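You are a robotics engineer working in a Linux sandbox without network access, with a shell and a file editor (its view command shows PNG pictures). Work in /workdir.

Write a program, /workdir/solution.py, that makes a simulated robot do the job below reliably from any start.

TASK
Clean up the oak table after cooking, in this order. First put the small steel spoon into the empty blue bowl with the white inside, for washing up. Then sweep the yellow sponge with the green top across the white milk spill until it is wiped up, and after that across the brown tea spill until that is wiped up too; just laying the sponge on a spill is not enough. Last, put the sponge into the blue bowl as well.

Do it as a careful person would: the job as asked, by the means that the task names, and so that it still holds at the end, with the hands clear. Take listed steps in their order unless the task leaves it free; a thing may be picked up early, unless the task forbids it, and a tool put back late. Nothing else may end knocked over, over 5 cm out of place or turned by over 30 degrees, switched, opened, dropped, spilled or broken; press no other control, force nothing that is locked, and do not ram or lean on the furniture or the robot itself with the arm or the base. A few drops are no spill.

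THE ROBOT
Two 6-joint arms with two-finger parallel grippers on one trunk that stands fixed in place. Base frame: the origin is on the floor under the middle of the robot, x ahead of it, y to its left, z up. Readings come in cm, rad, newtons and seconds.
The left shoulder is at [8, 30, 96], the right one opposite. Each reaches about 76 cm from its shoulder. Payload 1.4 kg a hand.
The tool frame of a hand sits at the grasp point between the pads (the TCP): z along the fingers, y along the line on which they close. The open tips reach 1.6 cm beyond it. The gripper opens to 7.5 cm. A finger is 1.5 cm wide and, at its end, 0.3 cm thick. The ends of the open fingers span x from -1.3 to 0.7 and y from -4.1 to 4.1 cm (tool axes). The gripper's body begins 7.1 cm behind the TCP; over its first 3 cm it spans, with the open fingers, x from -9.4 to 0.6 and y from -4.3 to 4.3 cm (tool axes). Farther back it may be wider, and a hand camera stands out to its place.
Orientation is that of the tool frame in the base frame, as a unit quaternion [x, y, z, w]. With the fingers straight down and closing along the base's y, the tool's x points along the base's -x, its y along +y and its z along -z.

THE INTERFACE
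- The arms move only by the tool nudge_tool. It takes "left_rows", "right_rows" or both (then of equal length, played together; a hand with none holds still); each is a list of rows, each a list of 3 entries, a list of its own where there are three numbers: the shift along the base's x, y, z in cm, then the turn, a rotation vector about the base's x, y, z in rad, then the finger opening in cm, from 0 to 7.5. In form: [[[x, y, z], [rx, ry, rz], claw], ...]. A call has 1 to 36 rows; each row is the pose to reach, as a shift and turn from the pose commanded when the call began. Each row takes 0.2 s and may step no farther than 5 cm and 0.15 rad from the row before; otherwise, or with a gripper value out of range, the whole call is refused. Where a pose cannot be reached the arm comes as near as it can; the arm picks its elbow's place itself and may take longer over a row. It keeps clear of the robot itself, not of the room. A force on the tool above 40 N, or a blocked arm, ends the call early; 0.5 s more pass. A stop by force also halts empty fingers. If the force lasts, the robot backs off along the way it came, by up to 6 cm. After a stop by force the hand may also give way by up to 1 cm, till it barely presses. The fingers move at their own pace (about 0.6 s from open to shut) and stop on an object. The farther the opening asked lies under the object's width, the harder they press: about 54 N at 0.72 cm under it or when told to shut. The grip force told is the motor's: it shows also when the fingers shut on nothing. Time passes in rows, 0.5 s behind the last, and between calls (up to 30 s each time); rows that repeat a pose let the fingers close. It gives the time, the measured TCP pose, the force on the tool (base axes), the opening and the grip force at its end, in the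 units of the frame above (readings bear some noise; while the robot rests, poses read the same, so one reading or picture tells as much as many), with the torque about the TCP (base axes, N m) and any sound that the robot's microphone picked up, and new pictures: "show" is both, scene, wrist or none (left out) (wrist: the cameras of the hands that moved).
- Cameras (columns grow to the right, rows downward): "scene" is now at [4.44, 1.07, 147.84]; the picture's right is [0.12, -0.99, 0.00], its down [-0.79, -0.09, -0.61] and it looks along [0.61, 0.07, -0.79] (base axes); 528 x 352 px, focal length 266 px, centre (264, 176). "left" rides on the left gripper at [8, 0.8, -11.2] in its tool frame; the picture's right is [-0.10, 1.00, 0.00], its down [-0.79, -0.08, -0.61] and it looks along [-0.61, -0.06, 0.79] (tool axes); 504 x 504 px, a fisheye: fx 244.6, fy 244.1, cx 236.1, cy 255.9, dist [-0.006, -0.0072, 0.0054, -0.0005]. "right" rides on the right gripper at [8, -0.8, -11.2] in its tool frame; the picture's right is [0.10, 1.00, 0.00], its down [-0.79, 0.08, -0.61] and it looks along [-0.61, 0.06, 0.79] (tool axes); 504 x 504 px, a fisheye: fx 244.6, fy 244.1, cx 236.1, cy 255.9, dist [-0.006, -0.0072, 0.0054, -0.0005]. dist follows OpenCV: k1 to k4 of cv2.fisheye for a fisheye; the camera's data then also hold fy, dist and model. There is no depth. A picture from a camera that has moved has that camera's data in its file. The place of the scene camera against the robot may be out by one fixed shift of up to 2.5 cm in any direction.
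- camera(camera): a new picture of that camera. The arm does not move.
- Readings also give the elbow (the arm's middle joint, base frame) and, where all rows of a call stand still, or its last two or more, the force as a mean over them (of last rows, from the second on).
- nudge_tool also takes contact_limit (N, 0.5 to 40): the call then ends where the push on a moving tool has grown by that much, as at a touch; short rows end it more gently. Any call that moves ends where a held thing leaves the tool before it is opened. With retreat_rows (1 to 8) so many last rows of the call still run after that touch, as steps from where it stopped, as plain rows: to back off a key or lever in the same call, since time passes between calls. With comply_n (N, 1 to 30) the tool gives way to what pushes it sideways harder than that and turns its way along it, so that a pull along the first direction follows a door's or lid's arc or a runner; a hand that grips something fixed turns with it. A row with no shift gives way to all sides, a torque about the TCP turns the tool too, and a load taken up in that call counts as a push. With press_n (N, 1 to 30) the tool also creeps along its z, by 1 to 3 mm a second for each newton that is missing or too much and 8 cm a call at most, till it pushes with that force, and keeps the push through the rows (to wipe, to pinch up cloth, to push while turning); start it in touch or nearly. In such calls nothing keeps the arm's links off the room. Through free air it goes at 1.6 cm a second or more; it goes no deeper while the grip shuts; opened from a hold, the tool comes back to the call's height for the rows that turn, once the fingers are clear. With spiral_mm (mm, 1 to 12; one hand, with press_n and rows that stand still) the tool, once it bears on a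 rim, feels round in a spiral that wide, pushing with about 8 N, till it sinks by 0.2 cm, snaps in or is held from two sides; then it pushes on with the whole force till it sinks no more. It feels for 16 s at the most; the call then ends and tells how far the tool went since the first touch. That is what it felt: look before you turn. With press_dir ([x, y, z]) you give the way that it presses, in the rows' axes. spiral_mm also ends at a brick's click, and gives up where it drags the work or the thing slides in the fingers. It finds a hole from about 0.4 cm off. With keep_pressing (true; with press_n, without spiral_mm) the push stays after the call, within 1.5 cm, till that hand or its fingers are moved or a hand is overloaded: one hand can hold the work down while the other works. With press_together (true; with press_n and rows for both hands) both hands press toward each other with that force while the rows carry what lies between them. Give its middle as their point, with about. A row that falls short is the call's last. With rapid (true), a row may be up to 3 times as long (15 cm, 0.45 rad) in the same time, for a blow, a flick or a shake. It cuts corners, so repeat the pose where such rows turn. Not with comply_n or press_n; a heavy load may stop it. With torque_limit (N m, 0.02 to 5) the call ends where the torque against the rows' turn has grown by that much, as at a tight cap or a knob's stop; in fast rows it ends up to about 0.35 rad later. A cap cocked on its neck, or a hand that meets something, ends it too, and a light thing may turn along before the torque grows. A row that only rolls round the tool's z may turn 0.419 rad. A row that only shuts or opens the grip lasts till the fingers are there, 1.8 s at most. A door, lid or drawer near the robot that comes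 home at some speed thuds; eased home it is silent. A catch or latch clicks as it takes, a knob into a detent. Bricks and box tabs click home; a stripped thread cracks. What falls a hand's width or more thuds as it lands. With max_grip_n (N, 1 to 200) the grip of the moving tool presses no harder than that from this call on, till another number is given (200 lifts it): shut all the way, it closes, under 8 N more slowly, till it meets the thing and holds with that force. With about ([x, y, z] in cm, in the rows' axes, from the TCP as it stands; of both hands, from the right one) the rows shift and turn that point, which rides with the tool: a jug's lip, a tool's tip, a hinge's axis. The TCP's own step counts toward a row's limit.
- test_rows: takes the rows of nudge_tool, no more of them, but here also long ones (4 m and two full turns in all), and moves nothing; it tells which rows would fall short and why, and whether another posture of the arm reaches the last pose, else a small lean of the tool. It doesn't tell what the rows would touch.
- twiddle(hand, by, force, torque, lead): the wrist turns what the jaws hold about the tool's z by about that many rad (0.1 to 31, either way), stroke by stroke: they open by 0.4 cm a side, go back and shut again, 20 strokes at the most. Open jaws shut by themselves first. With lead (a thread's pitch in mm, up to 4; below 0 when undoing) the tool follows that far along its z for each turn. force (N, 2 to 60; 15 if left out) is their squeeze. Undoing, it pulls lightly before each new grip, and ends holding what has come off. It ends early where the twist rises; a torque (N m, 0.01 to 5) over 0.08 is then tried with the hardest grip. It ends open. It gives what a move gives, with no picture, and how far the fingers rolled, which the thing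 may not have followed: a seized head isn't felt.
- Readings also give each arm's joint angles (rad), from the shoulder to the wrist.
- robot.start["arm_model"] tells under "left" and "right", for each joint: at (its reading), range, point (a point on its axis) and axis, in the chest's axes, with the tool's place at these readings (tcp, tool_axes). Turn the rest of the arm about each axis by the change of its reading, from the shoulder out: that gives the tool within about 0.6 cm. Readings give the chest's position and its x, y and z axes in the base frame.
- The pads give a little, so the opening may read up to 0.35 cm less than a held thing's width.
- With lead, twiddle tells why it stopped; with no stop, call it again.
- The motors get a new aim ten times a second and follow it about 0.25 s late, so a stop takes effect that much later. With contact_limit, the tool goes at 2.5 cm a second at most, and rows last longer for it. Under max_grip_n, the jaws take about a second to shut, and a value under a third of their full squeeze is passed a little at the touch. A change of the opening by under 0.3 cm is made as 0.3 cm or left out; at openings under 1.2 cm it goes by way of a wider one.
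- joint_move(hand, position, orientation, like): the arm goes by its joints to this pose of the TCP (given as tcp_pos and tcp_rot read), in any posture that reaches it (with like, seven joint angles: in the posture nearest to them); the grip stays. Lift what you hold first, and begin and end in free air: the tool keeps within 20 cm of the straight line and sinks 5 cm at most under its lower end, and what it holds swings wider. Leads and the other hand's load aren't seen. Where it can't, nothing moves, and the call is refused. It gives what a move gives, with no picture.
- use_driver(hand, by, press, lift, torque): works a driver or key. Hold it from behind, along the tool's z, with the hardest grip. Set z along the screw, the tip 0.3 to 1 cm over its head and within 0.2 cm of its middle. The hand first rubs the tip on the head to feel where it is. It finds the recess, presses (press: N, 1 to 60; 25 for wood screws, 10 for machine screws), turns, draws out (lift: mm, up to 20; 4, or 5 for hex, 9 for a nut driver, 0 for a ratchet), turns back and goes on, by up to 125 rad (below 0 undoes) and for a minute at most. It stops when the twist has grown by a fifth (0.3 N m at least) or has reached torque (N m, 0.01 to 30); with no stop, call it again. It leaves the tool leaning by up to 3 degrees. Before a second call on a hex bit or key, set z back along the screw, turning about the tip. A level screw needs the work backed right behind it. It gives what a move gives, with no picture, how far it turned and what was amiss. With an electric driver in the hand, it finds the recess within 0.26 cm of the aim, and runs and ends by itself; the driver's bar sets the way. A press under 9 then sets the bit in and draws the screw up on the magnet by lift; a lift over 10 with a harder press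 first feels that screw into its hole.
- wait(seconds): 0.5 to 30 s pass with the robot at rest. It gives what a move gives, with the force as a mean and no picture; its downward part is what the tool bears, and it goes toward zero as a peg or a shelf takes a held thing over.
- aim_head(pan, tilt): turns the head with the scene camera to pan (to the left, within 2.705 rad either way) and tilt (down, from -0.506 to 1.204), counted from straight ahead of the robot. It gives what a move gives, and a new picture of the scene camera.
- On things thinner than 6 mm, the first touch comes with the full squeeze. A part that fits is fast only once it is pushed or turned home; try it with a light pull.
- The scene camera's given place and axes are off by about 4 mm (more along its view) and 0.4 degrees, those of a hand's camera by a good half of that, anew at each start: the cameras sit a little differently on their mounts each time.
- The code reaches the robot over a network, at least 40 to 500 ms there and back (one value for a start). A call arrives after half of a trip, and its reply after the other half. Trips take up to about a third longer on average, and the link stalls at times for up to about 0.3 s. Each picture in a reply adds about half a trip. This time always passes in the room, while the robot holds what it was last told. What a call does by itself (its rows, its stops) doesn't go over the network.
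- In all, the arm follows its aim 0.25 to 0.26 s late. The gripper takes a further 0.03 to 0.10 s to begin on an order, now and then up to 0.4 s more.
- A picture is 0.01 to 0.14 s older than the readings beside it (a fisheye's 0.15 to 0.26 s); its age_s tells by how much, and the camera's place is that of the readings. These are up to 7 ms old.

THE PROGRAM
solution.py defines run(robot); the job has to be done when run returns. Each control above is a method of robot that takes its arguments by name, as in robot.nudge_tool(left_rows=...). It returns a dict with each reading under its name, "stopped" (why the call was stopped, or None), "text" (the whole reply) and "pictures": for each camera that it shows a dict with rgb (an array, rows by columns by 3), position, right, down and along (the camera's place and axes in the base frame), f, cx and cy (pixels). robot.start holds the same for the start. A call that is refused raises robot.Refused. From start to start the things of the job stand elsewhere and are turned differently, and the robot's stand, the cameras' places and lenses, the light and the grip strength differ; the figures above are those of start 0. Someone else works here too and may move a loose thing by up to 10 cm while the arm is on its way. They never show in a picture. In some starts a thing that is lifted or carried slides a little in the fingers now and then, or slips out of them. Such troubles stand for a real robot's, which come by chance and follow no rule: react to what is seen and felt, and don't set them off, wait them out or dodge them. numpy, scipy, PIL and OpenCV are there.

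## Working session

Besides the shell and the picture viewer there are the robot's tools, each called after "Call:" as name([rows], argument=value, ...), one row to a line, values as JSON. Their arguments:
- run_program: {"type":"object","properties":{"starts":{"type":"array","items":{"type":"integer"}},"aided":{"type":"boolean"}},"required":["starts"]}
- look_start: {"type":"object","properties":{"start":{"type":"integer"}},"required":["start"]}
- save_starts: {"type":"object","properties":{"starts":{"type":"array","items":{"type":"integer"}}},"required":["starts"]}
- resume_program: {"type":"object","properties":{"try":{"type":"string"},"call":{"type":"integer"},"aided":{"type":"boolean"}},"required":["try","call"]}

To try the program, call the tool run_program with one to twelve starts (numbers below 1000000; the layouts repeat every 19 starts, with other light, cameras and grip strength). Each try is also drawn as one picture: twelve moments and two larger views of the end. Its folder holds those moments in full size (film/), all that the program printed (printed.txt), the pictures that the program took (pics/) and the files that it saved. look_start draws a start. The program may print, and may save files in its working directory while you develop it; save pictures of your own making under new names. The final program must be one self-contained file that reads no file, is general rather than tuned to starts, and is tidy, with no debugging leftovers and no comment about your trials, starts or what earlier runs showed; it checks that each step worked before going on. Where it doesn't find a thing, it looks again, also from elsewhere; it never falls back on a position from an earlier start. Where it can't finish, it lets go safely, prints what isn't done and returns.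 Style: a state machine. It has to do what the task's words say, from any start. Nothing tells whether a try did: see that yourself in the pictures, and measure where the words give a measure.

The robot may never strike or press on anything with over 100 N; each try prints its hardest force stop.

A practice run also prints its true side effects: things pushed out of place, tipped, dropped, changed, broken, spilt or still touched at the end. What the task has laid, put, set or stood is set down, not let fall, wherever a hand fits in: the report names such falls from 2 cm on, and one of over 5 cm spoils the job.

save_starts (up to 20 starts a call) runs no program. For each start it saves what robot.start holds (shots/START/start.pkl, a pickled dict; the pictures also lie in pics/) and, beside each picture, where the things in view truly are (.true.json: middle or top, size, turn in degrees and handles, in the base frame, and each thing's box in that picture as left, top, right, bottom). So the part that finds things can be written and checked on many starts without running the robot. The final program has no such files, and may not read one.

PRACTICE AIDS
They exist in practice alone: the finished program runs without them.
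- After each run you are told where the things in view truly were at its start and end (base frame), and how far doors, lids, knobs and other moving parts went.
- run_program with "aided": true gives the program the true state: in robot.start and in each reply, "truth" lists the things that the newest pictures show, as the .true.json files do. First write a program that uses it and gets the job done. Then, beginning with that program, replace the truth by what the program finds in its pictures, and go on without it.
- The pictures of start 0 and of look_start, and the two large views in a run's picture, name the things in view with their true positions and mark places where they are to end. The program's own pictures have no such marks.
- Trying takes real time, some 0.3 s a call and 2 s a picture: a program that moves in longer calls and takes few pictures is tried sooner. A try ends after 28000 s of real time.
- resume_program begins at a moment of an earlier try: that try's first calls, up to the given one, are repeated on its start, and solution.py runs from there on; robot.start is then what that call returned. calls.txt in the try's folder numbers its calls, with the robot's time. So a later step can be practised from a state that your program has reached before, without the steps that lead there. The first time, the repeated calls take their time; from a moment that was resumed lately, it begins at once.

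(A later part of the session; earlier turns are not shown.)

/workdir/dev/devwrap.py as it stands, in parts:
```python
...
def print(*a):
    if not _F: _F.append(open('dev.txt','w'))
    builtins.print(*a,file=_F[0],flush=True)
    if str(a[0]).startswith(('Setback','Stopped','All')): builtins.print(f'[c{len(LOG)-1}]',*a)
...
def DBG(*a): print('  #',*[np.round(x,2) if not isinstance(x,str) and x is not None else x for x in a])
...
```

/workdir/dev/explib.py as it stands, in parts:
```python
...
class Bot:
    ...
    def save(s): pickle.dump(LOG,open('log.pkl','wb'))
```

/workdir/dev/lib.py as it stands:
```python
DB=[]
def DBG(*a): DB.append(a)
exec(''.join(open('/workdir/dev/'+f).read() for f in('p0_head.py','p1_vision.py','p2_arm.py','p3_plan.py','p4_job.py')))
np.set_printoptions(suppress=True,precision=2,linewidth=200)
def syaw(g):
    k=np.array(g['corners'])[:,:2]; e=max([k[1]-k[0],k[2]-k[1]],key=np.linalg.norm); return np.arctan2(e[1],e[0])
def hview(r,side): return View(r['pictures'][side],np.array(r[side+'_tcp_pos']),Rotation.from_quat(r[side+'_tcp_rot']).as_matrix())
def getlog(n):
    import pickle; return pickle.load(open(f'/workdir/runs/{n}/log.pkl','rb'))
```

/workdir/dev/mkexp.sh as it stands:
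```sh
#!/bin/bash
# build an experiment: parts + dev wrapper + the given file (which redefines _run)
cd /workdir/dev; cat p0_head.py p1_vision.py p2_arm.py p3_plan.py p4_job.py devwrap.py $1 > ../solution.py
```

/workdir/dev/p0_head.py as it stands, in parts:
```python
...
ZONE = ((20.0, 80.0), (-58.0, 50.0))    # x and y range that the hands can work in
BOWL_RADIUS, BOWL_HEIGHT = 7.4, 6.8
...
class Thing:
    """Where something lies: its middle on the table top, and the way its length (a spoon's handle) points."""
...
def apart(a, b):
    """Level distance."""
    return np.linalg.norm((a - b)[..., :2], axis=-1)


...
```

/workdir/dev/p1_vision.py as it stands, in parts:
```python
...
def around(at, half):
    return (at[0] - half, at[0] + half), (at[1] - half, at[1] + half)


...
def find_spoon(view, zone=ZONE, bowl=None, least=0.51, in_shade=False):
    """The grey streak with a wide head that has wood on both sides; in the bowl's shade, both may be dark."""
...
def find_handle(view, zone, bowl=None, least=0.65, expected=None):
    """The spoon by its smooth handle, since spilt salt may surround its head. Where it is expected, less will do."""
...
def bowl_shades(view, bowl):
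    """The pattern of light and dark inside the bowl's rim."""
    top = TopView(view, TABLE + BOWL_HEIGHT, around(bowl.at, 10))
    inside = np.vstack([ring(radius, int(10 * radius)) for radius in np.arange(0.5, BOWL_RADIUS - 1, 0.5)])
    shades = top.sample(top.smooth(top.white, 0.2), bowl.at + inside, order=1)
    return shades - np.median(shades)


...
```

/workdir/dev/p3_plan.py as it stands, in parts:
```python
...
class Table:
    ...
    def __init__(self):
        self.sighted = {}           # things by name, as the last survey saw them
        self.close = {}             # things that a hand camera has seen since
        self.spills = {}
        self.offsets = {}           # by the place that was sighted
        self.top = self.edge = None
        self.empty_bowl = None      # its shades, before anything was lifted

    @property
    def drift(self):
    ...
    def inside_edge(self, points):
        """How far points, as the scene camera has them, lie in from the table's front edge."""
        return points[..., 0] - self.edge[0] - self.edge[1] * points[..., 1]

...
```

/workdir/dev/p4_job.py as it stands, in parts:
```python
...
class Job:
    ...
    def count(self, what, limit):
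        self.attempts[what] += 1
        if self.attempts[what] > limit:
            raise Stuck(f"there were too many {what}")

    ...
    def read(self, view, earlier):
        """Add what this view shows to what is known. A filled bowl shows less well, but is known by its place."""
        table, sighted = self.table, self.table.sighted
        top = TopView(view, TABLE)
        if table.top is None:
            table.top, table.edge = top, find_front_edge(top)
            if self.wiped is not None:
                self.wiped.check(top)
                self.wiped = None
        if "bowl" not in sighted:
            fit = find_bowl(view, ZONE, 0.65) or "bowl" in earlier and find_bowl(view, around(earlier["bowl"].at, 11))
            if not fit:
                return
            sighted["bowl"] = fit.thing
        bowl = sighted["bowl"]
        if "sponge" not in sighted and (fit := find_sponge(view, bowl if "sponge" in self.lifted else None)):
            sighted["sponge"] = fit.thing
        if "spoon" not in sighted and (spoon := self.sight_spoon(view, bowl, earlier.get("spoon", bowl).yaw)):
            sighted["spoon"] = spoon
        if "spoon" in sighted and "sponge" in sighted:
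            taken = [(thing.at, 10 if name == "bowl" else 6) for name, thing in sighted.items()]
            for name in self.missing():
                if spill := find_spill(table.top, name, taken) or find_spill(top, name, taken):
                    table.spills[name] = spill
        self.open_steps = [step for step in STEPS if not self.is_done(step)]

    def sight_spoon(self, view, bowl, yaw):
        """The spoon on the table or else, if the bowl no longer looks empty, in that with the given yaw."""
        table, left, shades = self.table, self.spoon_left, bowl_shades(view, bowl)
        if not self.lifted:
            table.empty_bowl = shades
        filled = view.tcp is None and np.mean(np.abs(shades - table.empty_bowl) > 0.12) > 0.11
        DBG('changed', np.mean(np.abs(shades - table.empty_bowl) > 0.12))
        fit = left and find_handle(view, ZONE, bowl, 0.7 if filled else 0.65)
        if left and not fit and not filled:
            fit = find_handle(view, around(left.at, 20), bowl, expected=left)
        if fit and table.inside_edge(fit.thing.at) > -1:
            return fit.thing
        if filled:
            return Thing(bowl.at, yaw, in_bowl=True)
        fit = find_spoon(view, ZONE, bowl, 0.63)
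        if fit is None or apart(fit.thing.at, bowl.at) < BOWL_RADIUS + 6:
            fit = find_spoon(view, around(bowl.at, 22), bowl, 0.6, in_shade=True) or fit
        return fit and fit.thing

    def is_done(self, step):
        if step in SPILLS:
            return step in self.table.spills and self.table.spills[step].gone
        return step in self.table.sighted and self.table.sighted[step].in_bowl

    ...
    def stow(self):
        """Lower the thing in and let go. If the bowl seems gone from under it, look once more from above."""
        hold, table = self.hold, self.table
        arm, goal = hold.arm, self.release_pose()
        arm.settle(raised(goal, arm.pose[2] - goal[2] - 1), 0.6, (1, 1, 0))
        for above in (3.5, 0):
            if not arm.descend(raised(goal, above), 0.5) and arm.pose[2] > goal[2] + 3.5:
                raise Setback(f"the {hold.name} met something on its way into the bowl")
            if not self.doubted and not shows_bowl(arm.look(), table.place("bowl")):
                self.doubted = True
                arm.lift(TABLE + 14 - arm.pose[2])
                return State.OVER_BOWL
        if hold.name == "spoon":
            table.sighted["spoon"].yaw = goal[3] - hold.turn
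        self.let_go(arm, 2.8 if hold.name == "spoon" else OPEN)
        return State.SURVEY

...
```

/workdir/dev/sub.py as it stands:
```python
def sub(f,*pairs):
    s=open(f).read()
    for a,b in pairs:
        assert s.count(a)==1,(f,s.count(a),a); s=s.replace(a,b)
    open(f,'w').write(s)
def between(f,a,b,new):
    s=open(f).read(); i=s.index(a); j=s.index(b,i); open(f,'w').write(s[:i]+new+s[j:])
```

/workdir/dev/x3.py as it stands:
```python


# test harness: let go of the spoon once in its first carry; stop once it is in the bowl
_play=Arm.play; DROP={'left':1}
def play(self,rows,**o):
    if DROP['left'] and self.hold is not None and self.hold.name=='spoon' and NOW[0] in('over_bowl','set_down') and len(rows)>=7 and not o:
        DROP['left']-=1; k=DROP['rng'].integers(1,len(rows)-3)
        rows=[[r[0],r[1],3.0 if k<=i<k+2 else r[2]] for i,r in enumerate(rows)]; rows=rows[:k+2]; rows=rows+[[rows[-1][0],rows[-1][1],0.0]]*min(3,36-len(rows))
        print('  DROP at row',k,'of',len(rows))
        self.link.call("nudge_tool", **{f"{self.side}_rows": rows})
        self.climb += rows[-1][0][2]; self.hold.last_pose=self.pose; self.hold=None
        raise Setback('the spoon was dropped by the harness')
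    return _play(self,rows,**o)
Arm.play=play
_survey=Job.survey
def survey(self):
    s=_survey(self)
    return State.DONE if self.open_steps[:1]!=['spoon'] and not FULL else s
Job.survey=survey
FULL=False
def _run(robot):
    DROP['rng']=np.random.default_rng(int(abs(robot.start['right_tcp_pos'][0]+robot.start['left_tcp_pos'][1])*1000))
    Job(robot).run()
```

View /tmp/a.png

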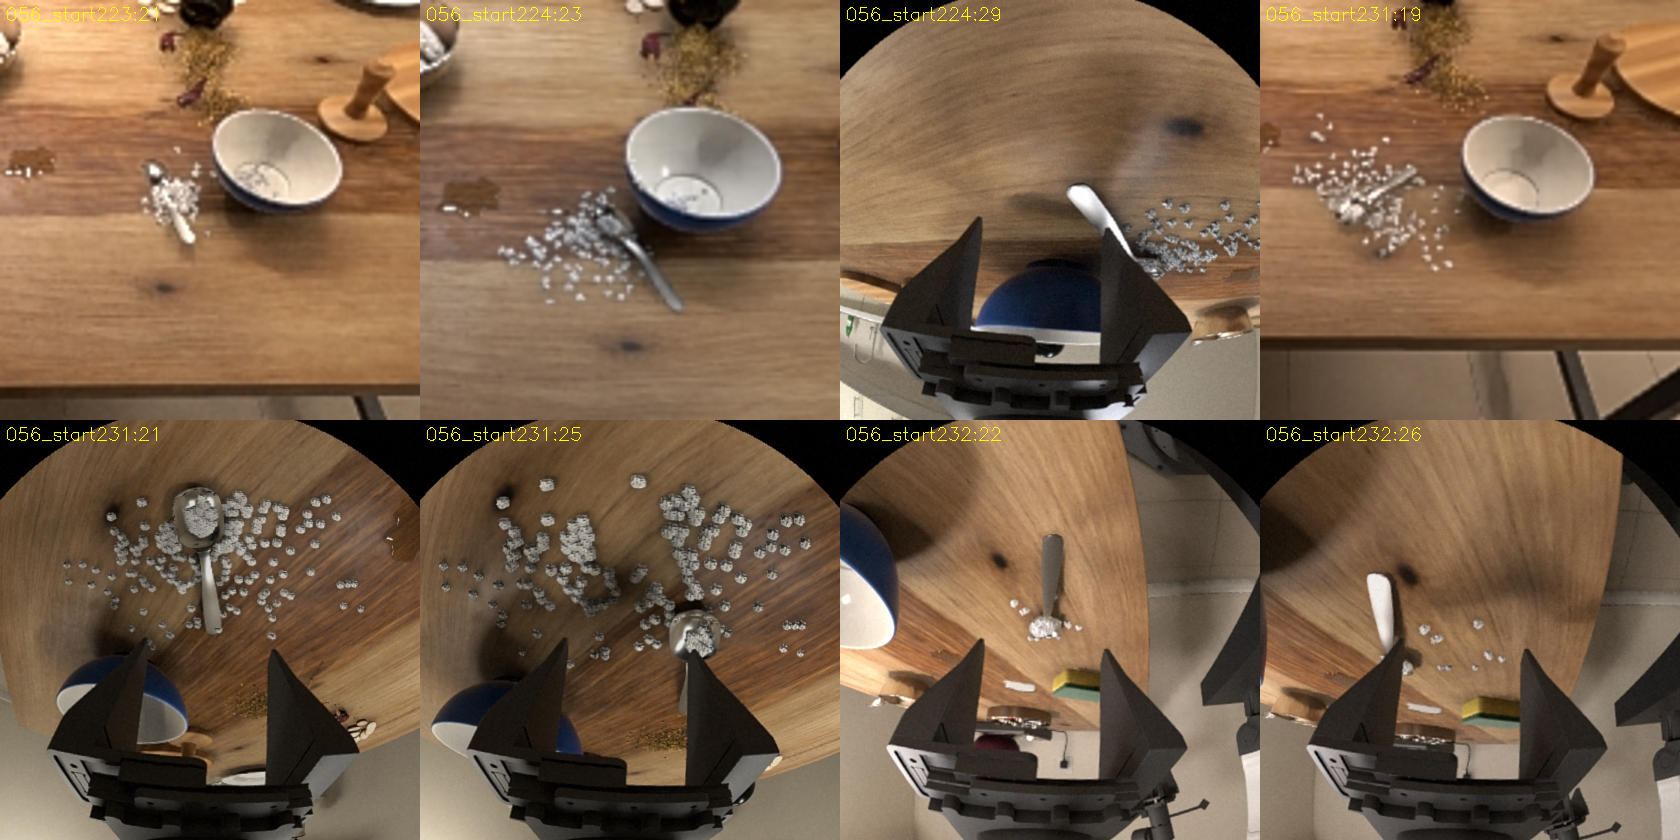

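```bash
cd /workdir/dev; cat > /tmp/e.py <<'E'
exec(open('sub.py').read())
between('p4_job.py','    def sight_spoon(','    def is_done(','''    def sight_spoon(self, view, bowl, yaw):
        """The spoon on the table or else, if the bowl no longer looks empty, in that with the given yaw."""
        table, left = self.table, self.spoon_left
        fit = left and find_handle(view, ZONE, bowl, 0.7 if table.filled else 0.65)
        if left and not fit and not table.filled:
            fit = find_handle(view, around(left.at, 20), bowl, expected=left)
        if fit and table.inside_edge(fit.thing.at) > -1:
            return fit.thing
        if table.filled:
            return Thing(bowl.at, yaw, in_bowl=True)
        fit = find_spoon(view, ZONE, bowl, 0.63)
        if fit is None or apart(fit.thing.at, bowl.at) < BOWL_RADIUS + 6:
            fit = find_spoon(view, around(bowl.at, 22), bowl, 0.6, in_shade=True) or fit
        return fit and fit.thing

''')
sub('p4_job.py',('''            sighted["bowl"] = fit.thing
''','''            sighted["bowl"], shades = fit.thing, bowl_shades(view, fit.thing)
            if not self.lifted:
                table.empty_bowl = shades
            table.filled = np.mean(np.abs(shades - table.empty_bowl) > 0.12) > 0.11
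            DBG('changed', np.mean(np.abs(shades - table.empty_bowl) > 0.12))
'''))
sub('p3_plan.py',('''        self.empty_bowl = None      # its shades, before anything was lifted
''','''        self.empty_bowl = None      # its shades, before anything was lifted
        self.filled = False         # whether it now differs from that by more than some salt
'''))
E
python /tmp/e.py; sed -n 95,135p p4_job.py; grep -c "def is_done" p4_job.py; cat > t97.py <<'E'
import glob,re
# how often is the bowl not found in a survey's first view?
n=m=0
for f in sorted(glob.glob('/workdir/runs/0[3-5]*/dev.txt')):
    L=open(f).read().split('STATE ')
    for seg in L:
        if seg.startswith('survey') and 'seen bowl' in seg:
            n+=1; k=seg.count('# bowl score')
            if k>1: m+=1; print(f,seg[:30].split('\n')[0],k)
print(n,m)
E
python t97.py | tail -12
```

```text
                view = arm.look()
                view.position, view.tcp = view.position - self.table.drift, view.tcp - self.table.drift
                yield view
            self.park()

    def read(self, view, earlier):
        """Add what this view shows to what is known. A filled bowl shows less well, but is known by its place."""
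        table, sighted = self.table, self.table.sighted
        top = TopView(view, TABLE)
        if table.top is None:
            table.top, table.edge = top, find_front_edge(top)
            if self.wiped is not None:
                self.wiped.check(top)
                self.wiped = None
        if "bowl" not in sighted:
            fit = find_bowl(view, ZONE, 0.65) or "bowl" in earlier and find_bowl(view, around(earlier["bowl"].at, 11))
            if not fit:
                return
            sighted["bowl"], shades = fit.thing, bowl_shades(view, fit.thing)
            if not self.lifted:
                table.empty_bowl = shades
            table.filled = np.mean(np.abs(shades - table.empty_bowl) > 0.12) > 0.11
            DBG('changed', np.mean(np.abs(shades - table.empty_bowl) > 0.12))
        bowl = sighted["bowl"]
        if "sponge" not in sighted and (fit := find_sponge(view, bowl if "sponge" in self.lifted else None)):
            sighted["sponge"] = fit.thing
        if "spoon" not in sighted and (spoon := self.sight_spoon(view, bowl, earlier.get("spoon", bowl).yaw)):
            sighted["spoon"] = spoon
        if "spoon" in sighted and "sponge" in sighted:
            taken = [(thing.at, 10 if name == "bowl" else 6) for name, thing in sighted.items()]
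            for name in self.missing():
                if spill := find_spill(table.top, name, taken) or find_spill(top, name, taken):
                    table.spills[name] = spill
        self.open_steps = [step for step in STEPS if not self.is_done(step)]

    def sight_spoon(self, view, bowl, yaw):
        """The spoon on the table or else, if the bowl no longer looks empty, in that with the given yaw."""
        table, left = self.table, self.spoon_left
        fit = left and find_handle(view, ZONE, bowl, 0.7 if table.filled else 0.65)
        if left and not fit and not table.filled:
            fit = find_handle(view, around(left.at, 20), bowl, expected=left)
1
/workdir/runs/039_start207/dev.txt survey call 0 None 2
/workdir/runs/039_start207/dev.txt survey call 4 spoon 2
/workdir/runs/039_start207/dev.txt survey call 8 spoon 2
/workdir/runs/039_start207/dev.txt survey call 13 spoon 2
/workdir/runs/039_start207/dev.txt survey call 17 spoon 2
/workdir/runs/039_start207/dev.txt survey call 22 spoon 2
/workdir/runs/039_start207/dev.txt survey call 26 spoon 2
/workdir/runs/039_start207/dev.txt survey call 31 spoon 2
538 8
```

```bash
cd /workdir/dev; cat > /tmp/e.py <<'E'
exec(open('sub.py').read())
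sub('p4_job.py',('''            sighted["bowl"], shades = fit.thing, bowl_shades(view, fit.thing)
            if not self.lifted:
                table.empty_bowl = shades
            table.filled = np.mean(np.abs(shades - table.empty_bowl) > 0.12) > 0.11
            DBG('changed', np.mean(np.abs(shades - table.empty_bowl) > 0.12))
''','''            sighted["bowl"] = fit.thing
            self.look_into_bowl(view, "spoon" in earlier and earlier["spoon"].in_bowl)
'''),
('''    def sight_spoon(''','''    def look_into_bowl(self, view, spoon_expected):
        """Note whether the bowl no longer looks empty. If the spoon went elsewhere, some salt may still be in it."""
        table, shades = self.table, bowl_shades(view, self.table.sighted["bowl"])
        if not self.lifted:
            table.empty_bowl = shades
        table.filled = np.mean(np.abs(shades - table.empty_bowl) > 0.12) > (0.05 if spoon_expected else 0.11)
        DBG('changed', np.mean(np.abs(shades - table.empty_bowl) > 0.12))

    def sight_spoon('''),
('''        """The spoon on the table or else, if the bowl no longer looks empty, in that with the given yaw."""''',
'''        """The spoon on the table or else, if the bowl is filled, in that with the given yaw."""'''),
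('''            table.sighted["spoon"].yaw = goal[3] - hold.turn
''','''            table.sighted["spoon"] = Thing(table.sighted["bowl"].at, goal[3] - hold.turn, in_bowl=True)
'''))
sub('p3_plan.py',('''# whether it now differs from that by more than some salt''','''# whether they have changed'''))
E
python /tmp/e.py; ./mkexp.sh x3.py; sed -i 's/^FULL=False/FULL=True/' ../solution.py
```

```text
(no output)
```

Call:
run_program(starts=[223,242,243,244,245,246], aided=true)

```text
start 223: the program ran to its end; ended at 687 s after 153 calls; force stops 0; side effects: sponge was laid on the spill, not wiped over it; picture: runs/057_start223/film.png
truly, at the start (base frame, cm): steel spice spoon middle [38.2, -5.5, 85.6], turned -146.0 degrees; cereal bowl middle [51.7, -32.5, 88.4], turned 101.0 degrees; sponge middle [39.6, 17.0, 86.6]; salt cup middle [60.6, 40.2, 86.8], turned -90.0 degrees; red chilli powder cup middle [64.0, 33.3, 86.8], turned -90.0 degrees; round steel masala box middle [66.1, 39.3, 86.7], turned -90.0 degrees; turmeric cup middle [64.8, 46.1, 86.8], turned -90.0 degrees; coriander powder cup middle [70.7, 34.6, 86.8], turned -90.0 degrees; dry mango powder cup middle [70.6, 42.0, 86.8], turned -90.0 degrees; wooden tikki presser middle [63.0, -48.5, 90.8], turned -90.0 degrees; long dried red chilli middle [68.9, -26.5, 85.5], turned -90.0 degrees; hob's higher key middle [75.0, 57.5, 90.8], slid to -0.0 (shut 0.0, open 0.2)
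truly, at the end (base frame, cm): steel spice spoon middle [50.5, -25.2, 85.6], turned -145.0 degrees; cereal bowl middle [51.7, -32.5, 88.4], turned 101.0 degrees; sponge middle [39.6, 17.0, 86.6]; salt cup middle [60.6, 40.2, 86.8], turned -90.0 degrees; wooden tikki presser middle [62.1, -46.2, 90.8], turned -90.0 degrees; turmeric cup middle [64.8, 46.1, 86.8], turned -90.0 degrees; red chilli powder cup middle [64.0, 33.3, 86.8], turned -90.0 degrees; round steel masala box middle [66.1, 39.3, 86.7], turned -90.0 degrees
truly, parts that move: hob's higher key slides from 0 (shut) to 2 (open) mm: -0 at the start, -0 to -0 on the way, -0 at the end
[c18] Setback: the spoon was dropped by the harness.
[c34] Setback: the right hand does not see the spoon.
[c53] Setback: the right hand does not see the spoon.
[c72] Setback: the right hand does not see the spoon.
[c89] Setback: the right hand does not see the spoon.
[c105] Setback: the right hand does not see the spoon.
[c123] Setback: the right hand does not see the spoon.
[c139] Setback: the spoon no longer lies well for this hold.
[c153] Stopped, since there were too many attempts to put the spoon into the bowl. Not done: put the spoon into the bowl; wipe up the milk; wipe up the tea; put the sponge into the bowl.

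start 242: the program ran to its end; ended at 318 s after 159 calls; force stops 0; side effects: none; picture: runs/057_start242/film.png
truly, at the start (base frame, cm): steel spice spoon middle [38.2, -5.5, 85.6], turned -146.0 degrees; cereal bowl middle [51.7, -32.5, 88.4], turned 101.0 degrees; sponge middle [39.6, 17.0, 86.6]; salt cup middle [60.6, 40.2, 86.8], turned -90.0 degrees; red chilli powder cup middle [64.0, 33.3, 86.8], turned -90.0 degrees; round steel masala box middle [66.1, 39.3, 86.7], turned -90.0 degrees; turmeric cup middle [64.8, 46.1, 86.8], turned -90.0 degrees; coriander powder cup middle [70.7, 34.6, 86.8], turned -90.0 degrees; dry mango powder cup middle [70.6, 42.0, 86.8], turned -90.0 degrees; wooden tikki presser middle [63.0, -48.5, 90.8], turned -90.0 degrees; long dried red chilli middle [68.9, -26.5, 85.5], turned -90.0 degrees; hob's higher key middle [75.0, 57.5, 90.8], slid to -0.0 (shut 0.0, open 0.2)
truly, at the end (base frame, cm): steel spice spoon middle [48.9, -32.3, 89.5], turned 174.0 degrees; cereal bowl middle [51.7, -32.5, 88.4], turned 101.0 degrees; sponge middle [52.6, -32.5, 90.7]; salt cup middle [60.6, 40.2, 86.8], turned -90.0 degrees; wooden tikki presser middle [63.0, -48.5, 90.8], turned -90.0 degrees; turmeric cup middle [64.8, 46.1, 86.8], turned -90.0 degrees; red chilli powder cup middle [64.0, 33.3, 86.8], turned -90.0 degrees; round steel masala box middle [66.1, 39.3, 86.7], turned -90.0 degrees
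truly, parts that move: hob's higher key slides from 0 (shut) to 2 (open) mm: -0 at the start, -0 to -0 on the way, -0 at the end
[c17] Setback: the spoon was dropped by the harness.
[c159] All is done.

start 243: the program ran to its end; ended at 379 s after 185 calls; force stops 0; side effects: none; picture: runs/057_start243/film.png
truly, at the start (base frame, cm): steel spice spoon middle [34.2, -5.9, 85.6], turned -81.0 degrees; cereal bowl middle [59.9, -25.7, 88.4], turned 93.0 degrees; sponge middle [45.7, 21.2, 86.6]; salt cup middle [65.6, 40.2, 86.8], turned -90.0 degrees; red chilli powder cup middle [69.0, 33.3, 86.8], turned -90.0 degrees; round steel masala box middle [71.1, 39.3, 86.7], turned -90.0 degrees; wooden tikki presser middle [68.0, -48.5, 90.8], turned -90.0 degrees; long dried red chilli middle [73.9, -26.5, 85.5], turned -90.0 degrees; turmeric cup middle [69.8, 46.1, 86.8], turned -90.0 degrees; coriander powder cup middle [75.7, 34.6, 86.8], turned -90.0 degrees; dry mango powder cup middle [75.6, 42.0, 86.8], turned -90.0 degrees
truly, at the end (base frame, cm): steel spice spoon middle [55.6, -26.5, 90.0], turned -169.0 degrees; cereal bowl middle [59.9, -25.7, 88.4], turned 93.0 degrees; sponge middle [74.0, -18.0, 86.6]; salt cup middle [65.6, 40.2, 86.8], turned -90.0 degrees; wooden tikki presser middle [68.0, -48.5, 90.8], turned -90.0 degrees
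[c22] Setback: the spoon was dropped by the harness.
[c185] Stopped, since neither hand can get at the sponge. Not done: put the sponge into the bowl.

start 244: the program ran to its end; ended at 350 s after 169 calls; force stops 0; side effects: none; picture: runs/057_start244/film.png
truly, at the start (base frame, cm): steel spice spoon middle [41.9, -7.7, 85.6], turned 108.0 degrees; cereal bowl middle [49.6, -30.2, 88.4], turned 36.0 degrees; sponge middle [47.7, 24.0, 86.6]; salt cup middle [70.6, 45.2, 86.8], turned -90.0 degrees; red chilli powder cup middle [74.0, 38.3, 86.8], turned -90.0 degrees; round steel masala box middle [76.1, 44.3, 86.7], turned -90.0 degrees; turmeric cup middle [74.8, 51.1, 86.8], turned -90.0 degrees; coriander powder cup middle [80.7, 39.6, 86.8], turned -90.0 degrees; dry mango powder cup middle [80.6, 47.0, 86.8], turned -90.0 degrees; wooden tikki presser middle [73.0, -43.5, 90.8], turned -90.0 degrees
truly, at the end (base frame, cm): steel spice spoon middle [52.3, -30.0, 89.5], turned 1.0 degrees; cereal bowl middle [49.6, -30.2, 88.4], turned 36.0 degrees; sponge middle [49.1, -30.3, 90.4]
[c19] Setback: the spoon was dropped by the harness.
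[c169] All is done.

start 245: the program ran to its end; ended at 600 s after 238 calls; force stops 0; side effects: none; picture: runs/057_start245/film.png
truly, at the start (base frame, cm): steel spice spoon middle [62.1, -11.0, 85.6], turned -2.0 degrees; cereal bowl middle [49.2, -25.5, 88.4], turned -9.0 degrees; sponge middle [40.8, 3.7, 86.6]; salt cup middle [70.6, 40.2, 86.8], turned -90.0 degrees; red chilli powder cup middle [74.0, 33.3, 86.8], turned -90.0 degrees; round steel masala box middle [76.1, 39.3, 86.7], turned -90.0 degrees; turmeric cup middle [74.8, 46.1, 86.8], turned -90.0 degrees; coriander powder cup middle [80.7, 34.6, 86.8], turned -90.0 degrees; dry mango powder cup middle [80.6, 42.0, 86.8], turned -90.0 degrees
truly, at the end (base frame, cm): steel spice spoon middle [52.2, -24.9, 89.6], turned 11.0 degrees; cereal bowl middle [49.2, -25.5, 88.4], turned -8.0 degrees; sponge middle [48.8, -25.9, 90.4]
[c17] Setback: the spoon was dropped by the harness.
[c46] Setback: the right hand does not see the spoon.
[c56] Setback: the right hand does not see the spoon.
[c67] Setback: the right hand does not see the spoon.
[c84] Setback: the spoon slipped out of the right hand.
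[c238] All is done.

start 246: the program ran to its end; ended at 448 s after 200 calls; force stops 0; side effects: none; picture: runs/057_start246/film.png
truly, at the start (base frame, cm): steel spice spoon middle [35.1, 4.2, 85.6], turned 78.0 degrees; cereal bowl middle [46.8, -42.5, 88.4], turned -61.0 degrees; sponge middle [47.6, -5.5, 86.6]; salt cup middle [65.6, 35.2, 86.8], turned -90.0 degrees; red chilli powder cup middle [69.0, 28.3, 86.8], turned -90.0 degrees; round steel masala box middle [71.1, 34.3, 86.7], turned -90.0 degrees; turmeric cup middle [69.8, 41.1, 86.8], turned -90.0 degrees; coriander powder cup middle [75.7, 29.6, 86.8], turned -90.0 degrees; dry mango powder cup middle [75.6, 37.0, 86.8], turned -90.0 degrees; long dried red chilli middle [73.9, -31.5, 85.5], turned -90.0 degrees; wooden tikki presser middle [68.0, -53.5, 90.8], turned -90.0 degrees
truly, at the end (base frame, cm): steel spice spoon middle [44.7, -41.5, 89.8], turned -18.0 degrees; cereal bowl middle [46.8, -42.5, 88.4], turned -61.0 degrees; sponge middle [47.6, -42.9, 90.8]; salt cup middle [65.6, 35.2, 86.8], turned -90.0 degrees; wooden tikki presser middle [68.0, -53.5, 90.8], turned -90.0 degrees
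[c9] Setback: the spoon has moved.
[c25] Setback: the spoon was dropped by the harness.
[c200] All is done.
```

```bash
cd /workdir; awk '/STATE (wipe|set_down)/{n++} n>=2' runs/057_start243/dev.txt | grep -vE "bowl score|changed|handle score" | cut -c1-150 | tail -75
```

```text
    c133 t272.6 l n4 d[ 0.   0.5 -2. ] -> [64.36  3.8  89.65] h-30 l45 F[-5.0, 1.8, -0.8] j0.76 op4.32 g6.1  
    c134 t273.6 l n2 d[ 0.   0.1 -1.6] -> [64.32  3.83 88.13] h-30 l45 F[3.1, -1.6, 1.4] j0.79 op4.32 g6.1  
    c135 t275.9 l n8 P d[0 0 0] -> [64.76  3.61 87.22] h-30 l46 F[3.5, -1.7, 3.0] j0.84 op4.33 g7.3  
    c136 t282.5 l n30 P d[0.6 1.1 0. ] -> [65.51  2.28 87.  ] h-33 l51 F[-14.8, 2.8, 3.6] j0.87 op4.32 g6.5  
    c137 t283.9 l n4 d[0.  0.  3.2] -> [65.2   4.16 87.41] h-31 l47 F[-7.5, 1.7, 0.2] j0.82 op4.32 g6.7  
    c138 t285.4 l n4 d[0.  0.  2.3] -> [64.83  4.77 88.68] h-31 l45 F[-14.6, 6.2, -1.4] j0.75 op4.32 g6.7  
    c139 t286.7 l n3 d[0. 0. 1.] -> [64.95  4.79 90.06] h-30 l45 F[-15.9, 5.6, -2.6] j0.69 op4.32 g6.3  
STATE set_down call 139 sponge
    c140 t290.2 l n11 d[-13.4   4.2  -0.3] -> [51.72  9.43 88.65] h20 l44 F[6.9, -4.8, -0.1] j1.53 op4.32 g6.6  
    c141 t291.0 l n1 d[-0.1 -0.4 -0.6] -> [51.52  9.12 88.19] h20 l45 F[6.8, -3.8, -0.2] j1.55 op4.32 g7.3  
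    c142 t293.3 l n8 P d[0 0 0] -> [51.76  8.95 87.42] h20 l46 F[-1.1, 2.6, 2.3] j1.60 op4.32 g7.1  
    c143 t295.1 l n5 d[0 0 0] -> [51.72  9.   87.34] h20 l46 F[0.1, -0.1, 2.4] j1.60 op7.5 g0.0  
    c144 t297.1 l n7 d[0. 0. 6.] -> [51.61  9.13 91.55] h20 l45 F[0.1, 0.8, -3.2] j1.46 op7.5 g0.1  
STATE survey call 144 sponge
    c145 t301.2 l n17 d[-23.6  35.9  11.5] -> [ 27.94  44.94 103.79] h29 l18 F[-1.0, -1.0, -2.9] j1.69 op7.5 g0.1  
  seen bowl [ 57.33 -24.93] -30   err [-2.57  0.77] z88.4
  seen sponge [52.59 11.03] 20   err [-1.41  0.53] z86.6
  seen spoon [ 57.33 -24.93] 190  in err [1.73 1.57] z90.0
  spills {'milk': array([55.75,  9.25]), 'tea': array([61. , -5.5])} left {'milk': [0.14000000059604645], 'tea': [0.11999999731779099]} drift [ 1.45 -
  hold sponge right turn 0.0 lean 45 along 0.0 skew 0.0 Hold True
STATE pick call 146 sponge
    c147 t311.2 r n26 d[21.5 54.1 -8.5] -> [49.58  8.96 94.44] h20 l44 F[6.4, 6.6, 1.1] j0.98 op7.48 g0.0  
  # look sponge [53.18 12.83] 19.93 tilt 6.56 rise -2.4 sag 2.4 misfit 0.67
  look c148 sponge moved 2.3 err [-0.82  2.33] z86.6
    c149 t313.4 r n5 d[ 1.5  3.  -0.5] -> [51.19 12.09 95.5 ] h20 l47 F[-6.8, -8.9, -2.8] j0.73 op7.48 g0.0  
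  # look sponge [52.95 12.93] 20.09 tilt 6.17 rise -0.22 sag 2.4 misfit 0.7
  look c150 sponge moved 0.3 err [-1.05  2.43] z86.6
    c151 t315.3 r n4 d[-0.3 -0.  -1.6] -> [50.96 12.13 93.87] h20 l45 F[-8.5, -9.5, -3.1] j0.71 op7.48 g0.1  
STATE grip call 151 sponge
    c152 t316.3 r n2 d[ 0.1  0.1 -1.8] -> [51.04 12.18 91.45] h20 l45 F[3.7, 3.4, 1.7] j0.77 op7.48 g0.0  
    c153 t317.4 r n2 d[ 0.   0.1 -1.2] -> [50.98 12.21 89.5 ] h20 l45 F[8.6, 10.2, 1.4] j0.88 op7.48 g0.2  
    c154 t319.6 r n8 P d[0 0 0] -> [50.89 12.24 89.34] h20 l45 F[5.8, 7.2, 5.6] j0.92 op7.47 g0.0  
    c155 t320.7 r n2 d[0. 0. 1.] -> [50.82 12.2  89.41] h20 l45 F[-6.8, -7.8, -2.3] j0.93 op7.48 g0.1  
    c156 t321.7 r n2 d[0.  0.  0.4] -> [50.96 12.2  89.84] h20 l46 F[-2.0, -3.0, -1.4] j0.91 op7.48 g0.0  
    c157 t326.6 r n12 d[0 0 0] -> [51.14 12.39 90.33] h20 l46 F[5.0, 5.6, 2.2] j0.90 op4.67 g4.8  
    c158 t328.2 r n5 d[0.  0.  3.2] -> [51.   12.28 94.19] h20 l46 F[-8.2, -8.4, -2.5] j0.76 op4.35 g5.3  
STATE over_bowl call 158 sponge
    c159 t332.8 r n20 d[  5.7 -35.7   7.6] -> [ 56.75 -23.44 100.15] h-20 l44 F[0.4, 0.7, -1.4] j1.26 op4.35 g5.4  
    c160 t333.9 r n2 d[-0.   0.   1.6] -> [ 56.68 -23.45 101.29] h-20 l45 F[3.7, 1.4, -1.5] j1.25 op4.35 g5.2  
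  # look bowl [ 70.74 -12.84] -44.56 tilt 3.35 rise 0.38 sag 2.36 misfit 2.68
  look c161 bowl moved 16.6 err [10.84 12.86] z88.4
STATE over_bowl call 161 sponge
    c162 t338.5 r n16 d[6.6 8.4 0.1] -> [ 63.26 -15.3  102.44] h19 l46 F[4.4, 0.6, 2.5] j0.71 op4.35 g5.3  
    c163 t340.6 r n7 d[ 5.1  1.6 -1.1] -> [ 68.46 -13.58 100.72] h21 l62 F[7.8, 2.4, 1.7] j0.99 op4.35 g5.1  
  # look bowl [ 73.86 -13.94] -33.33 tilt 5.89 rise 0.62 sag 1.73 misfit 1.65
  look c164 bowl moved 3.3 err [13.96 11.76] z88.4
STATE over_bowl call 164 sponge
    c165 t345.0 r n15 d[-4.6 -3.   0. ] -> [ 63.79 -16.24 100.56] h20 l45 F[8.4, 2.3, 2.1] j0.74 op4.35 g5.6  
    c166 t348.0 r n12 d[7.7 1.4 0.2] -> [ 71.49 -14.94 101.99] h20 l64 F[11.7, 2.2, 2.2] j0.73 op4.35 g5.3  
  # look bowl [ 73.67 -16.44] -18.4 tilt 2.03 rise -2.66 sag 2.8 misfit 4.36
  look c167 bowl moved 2.5 err [13.77  9.26] z88.4
STATE stow call 167 sponge
    c168 t350.2 r n4 d[-0.2 -2.4 -1. ] -> [ 71.22 -17.28  99.06] h20 l60 F[8.3, 2.5, 0.4] j0.80 op4.35 g5.3  
    c169 t351.3 r n2 d[ 0.  -0.  -1.5] -> [ 71.45 -17.33  98.44] h20 l63 F[6.2, 2.0, 1.8] j0.94 op4.35 g5.2  
  # bowl check 0.9 0.0
    c171 t353.7 r n7 d[0.  0.  4.1] -> [ 71.26 -17.35 103.49] h20 l65 F[0.2, 0.3, -0.4] j0.77 op4.35 g5.7  
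STATE over_bowl call 171 sponge
    c172 t357.8 r n17 d[-7.6 -1.4 -1.7] -> [ 63.62 -18.96 100.56] h20 l44 F[-1.6, 0.2, -1.6] j0.72 op4.35 g5.2  
    c173 t359.0 r n3 d[0.  0.2 1.2] -> [ 63.71 -18.96 102.19] h20 l45 F[0.3, -0.1, 0.0] j0.69 op4.35 g5.0  
    c174 t361.7 r n10 d[ 7.6  1.6 -0.4] -> [ 71.12 -17.21 102.68] h20 l63 F[7.3, 0.0, 2.5] j0.75 op4.35 g5.2  
  # look bowl [ 73.41 -17.57] -61.44 tilt 1.39 rise -2.54 sag 2.8 misfit 5.88
  look c175 bowl moved 1.2 err [13.51  8.13] z88.4
STATE stow call 175 sponge
    c176 t363.8 r n3 d[-0.1 -1.2 -1. ] -> [ 70.93 -18.19  99.29] h20 l60 F[-2.3, 0.7, -3.1] j0.83 op4.35 g5.3  
    c177 t364.8 r n2 d[ 0.1 -0.3 -1.8] -> [ 71.32 -18.42  98.65] h20 l63 F[11.7, 2.5, 0.9] j0.96 op4.35 g5.5  
    c178 t365.8 r n2 d[-0.3 -0.  -1.5] -> [ 70.8  -18.44  96.73] h20 l62 F[2.9, 0.8, -1.5] j1.04 op4.35 g5.2  
    c179 t366.8 r n2 d[ 0.2 -0.  -1.2] -> [ 71.06 -18.46  96.8 ] h20 l63 F[10.8, 2.3, 1.2] j1.05 op4.35 g4.9  
    c180 t368.1 r n3 d[-0.1  0.  -2.8] -> [ 70.87 -18.33  94.16] h20 l63 F[-8.5, -1.2, -0.8] j1.13 op4.35 g5.3  
    c181 t369.9 r n5 d[0 0 0] -> [ 70.88 -18.43  94.16] h20 l63 F[-3.2, 0.2, 0.6] j1.13 op7.5 g0.1  
    c182 t371.9 r n7 d[0. 0. 6.] -> [ 70.9  -18.56 100.74] h20 l64 F[-13.7, -0.8, -3.3] j0.93 op7.5 g0.0  
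STATE survey call 182 sponge
    c183 t376.6 r n20 d[-42.9 -26.4   5.1] -> [ 28.21 -44.9  104.52] h-28 l16 F[-0.5, -0.4, -3.6] j1.62 op7.5 g0.0  
    c184 t377.6 r n2 d[-0.2 -0.1  1.3] -> [ 28.05 -45.04 105.87] h-29 l17 F[1.2, 0.0, -1.1] j1.58 op7.5 g0.1  
STATE recover call 185 sponge
Stopped, since neither hand can get at the sponge. Not done: put the sponge into the bowl.
```

View /workdir/runs/057_start243/film.png

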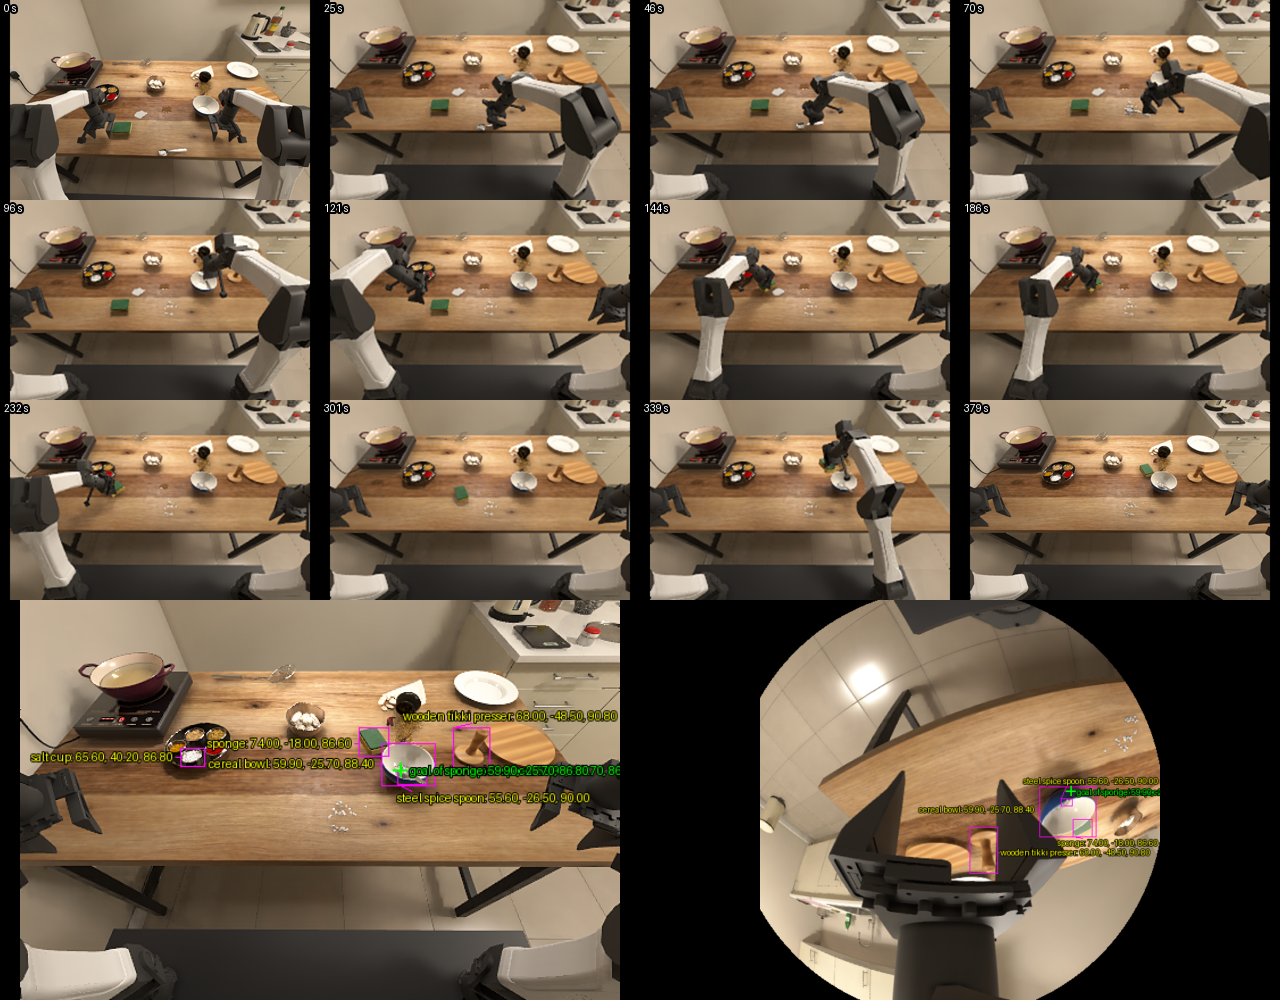

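```bash
cd /workdir/dev; cat > t98.py <<'E'
from lib import *
from PIL import Image
L=getlog('057_start243'); ims=[]
for c in (161,164,167,170,175,148):
    r=L[c][1]; im=np.ascontiguousarray(r['pictures']['right']['rgb']); cv2.putText(im,str(c),(5,20),0,0.6,(255,255,0),1); ims.append(im)
Image.fromarray(np.vstack([np.hstack(ims[:3]),np.hstack(ims[3:])])).save('/tmp/a.png')
E
python t98.py; grep -B1 "look bowl" ../runs/057_start243/dev.txt | grep score; grep -h "look bowl" ../runs/0[345]*/dev.txt | awk '{print $NF}' | sort -n | tail -20 | tr '\n' ' '; grep -h -B1 "look bowl" ../runs/0[345]*/dev.txt | grep score | awk '{print $4}' | sort -n | head -30 | tr '\n' ' '; grep -h "look bowl" ../runs/0[345]*/dev.txt | wc -l
```

```text
  # bowl score 0.72 8.0
  # bowl score 0.74 6.8
  # bowl score 0.64 6.8
  # bowl score 0.68 9.2
  # bowl score 0.61 9.2
1.01 1.59 1.65 1.67 1.68 1.81 1.81 1.85 1.93 1.95 2.03 2.03 2.08 2.37 2.53 2.68 3.16 3.23 4.36 5.88 0.56 0.59 0.61 0.64 0.65 0.66 0.66 0.67 0.67 0.67 0.68 0.68 0.68 0.68 0.68 0.68 0.68 0.69 0.69 0.69 0.69 0.69 0.69 0.7 0.7 0.7 0.7 0.7 0.7 0.71 156
```

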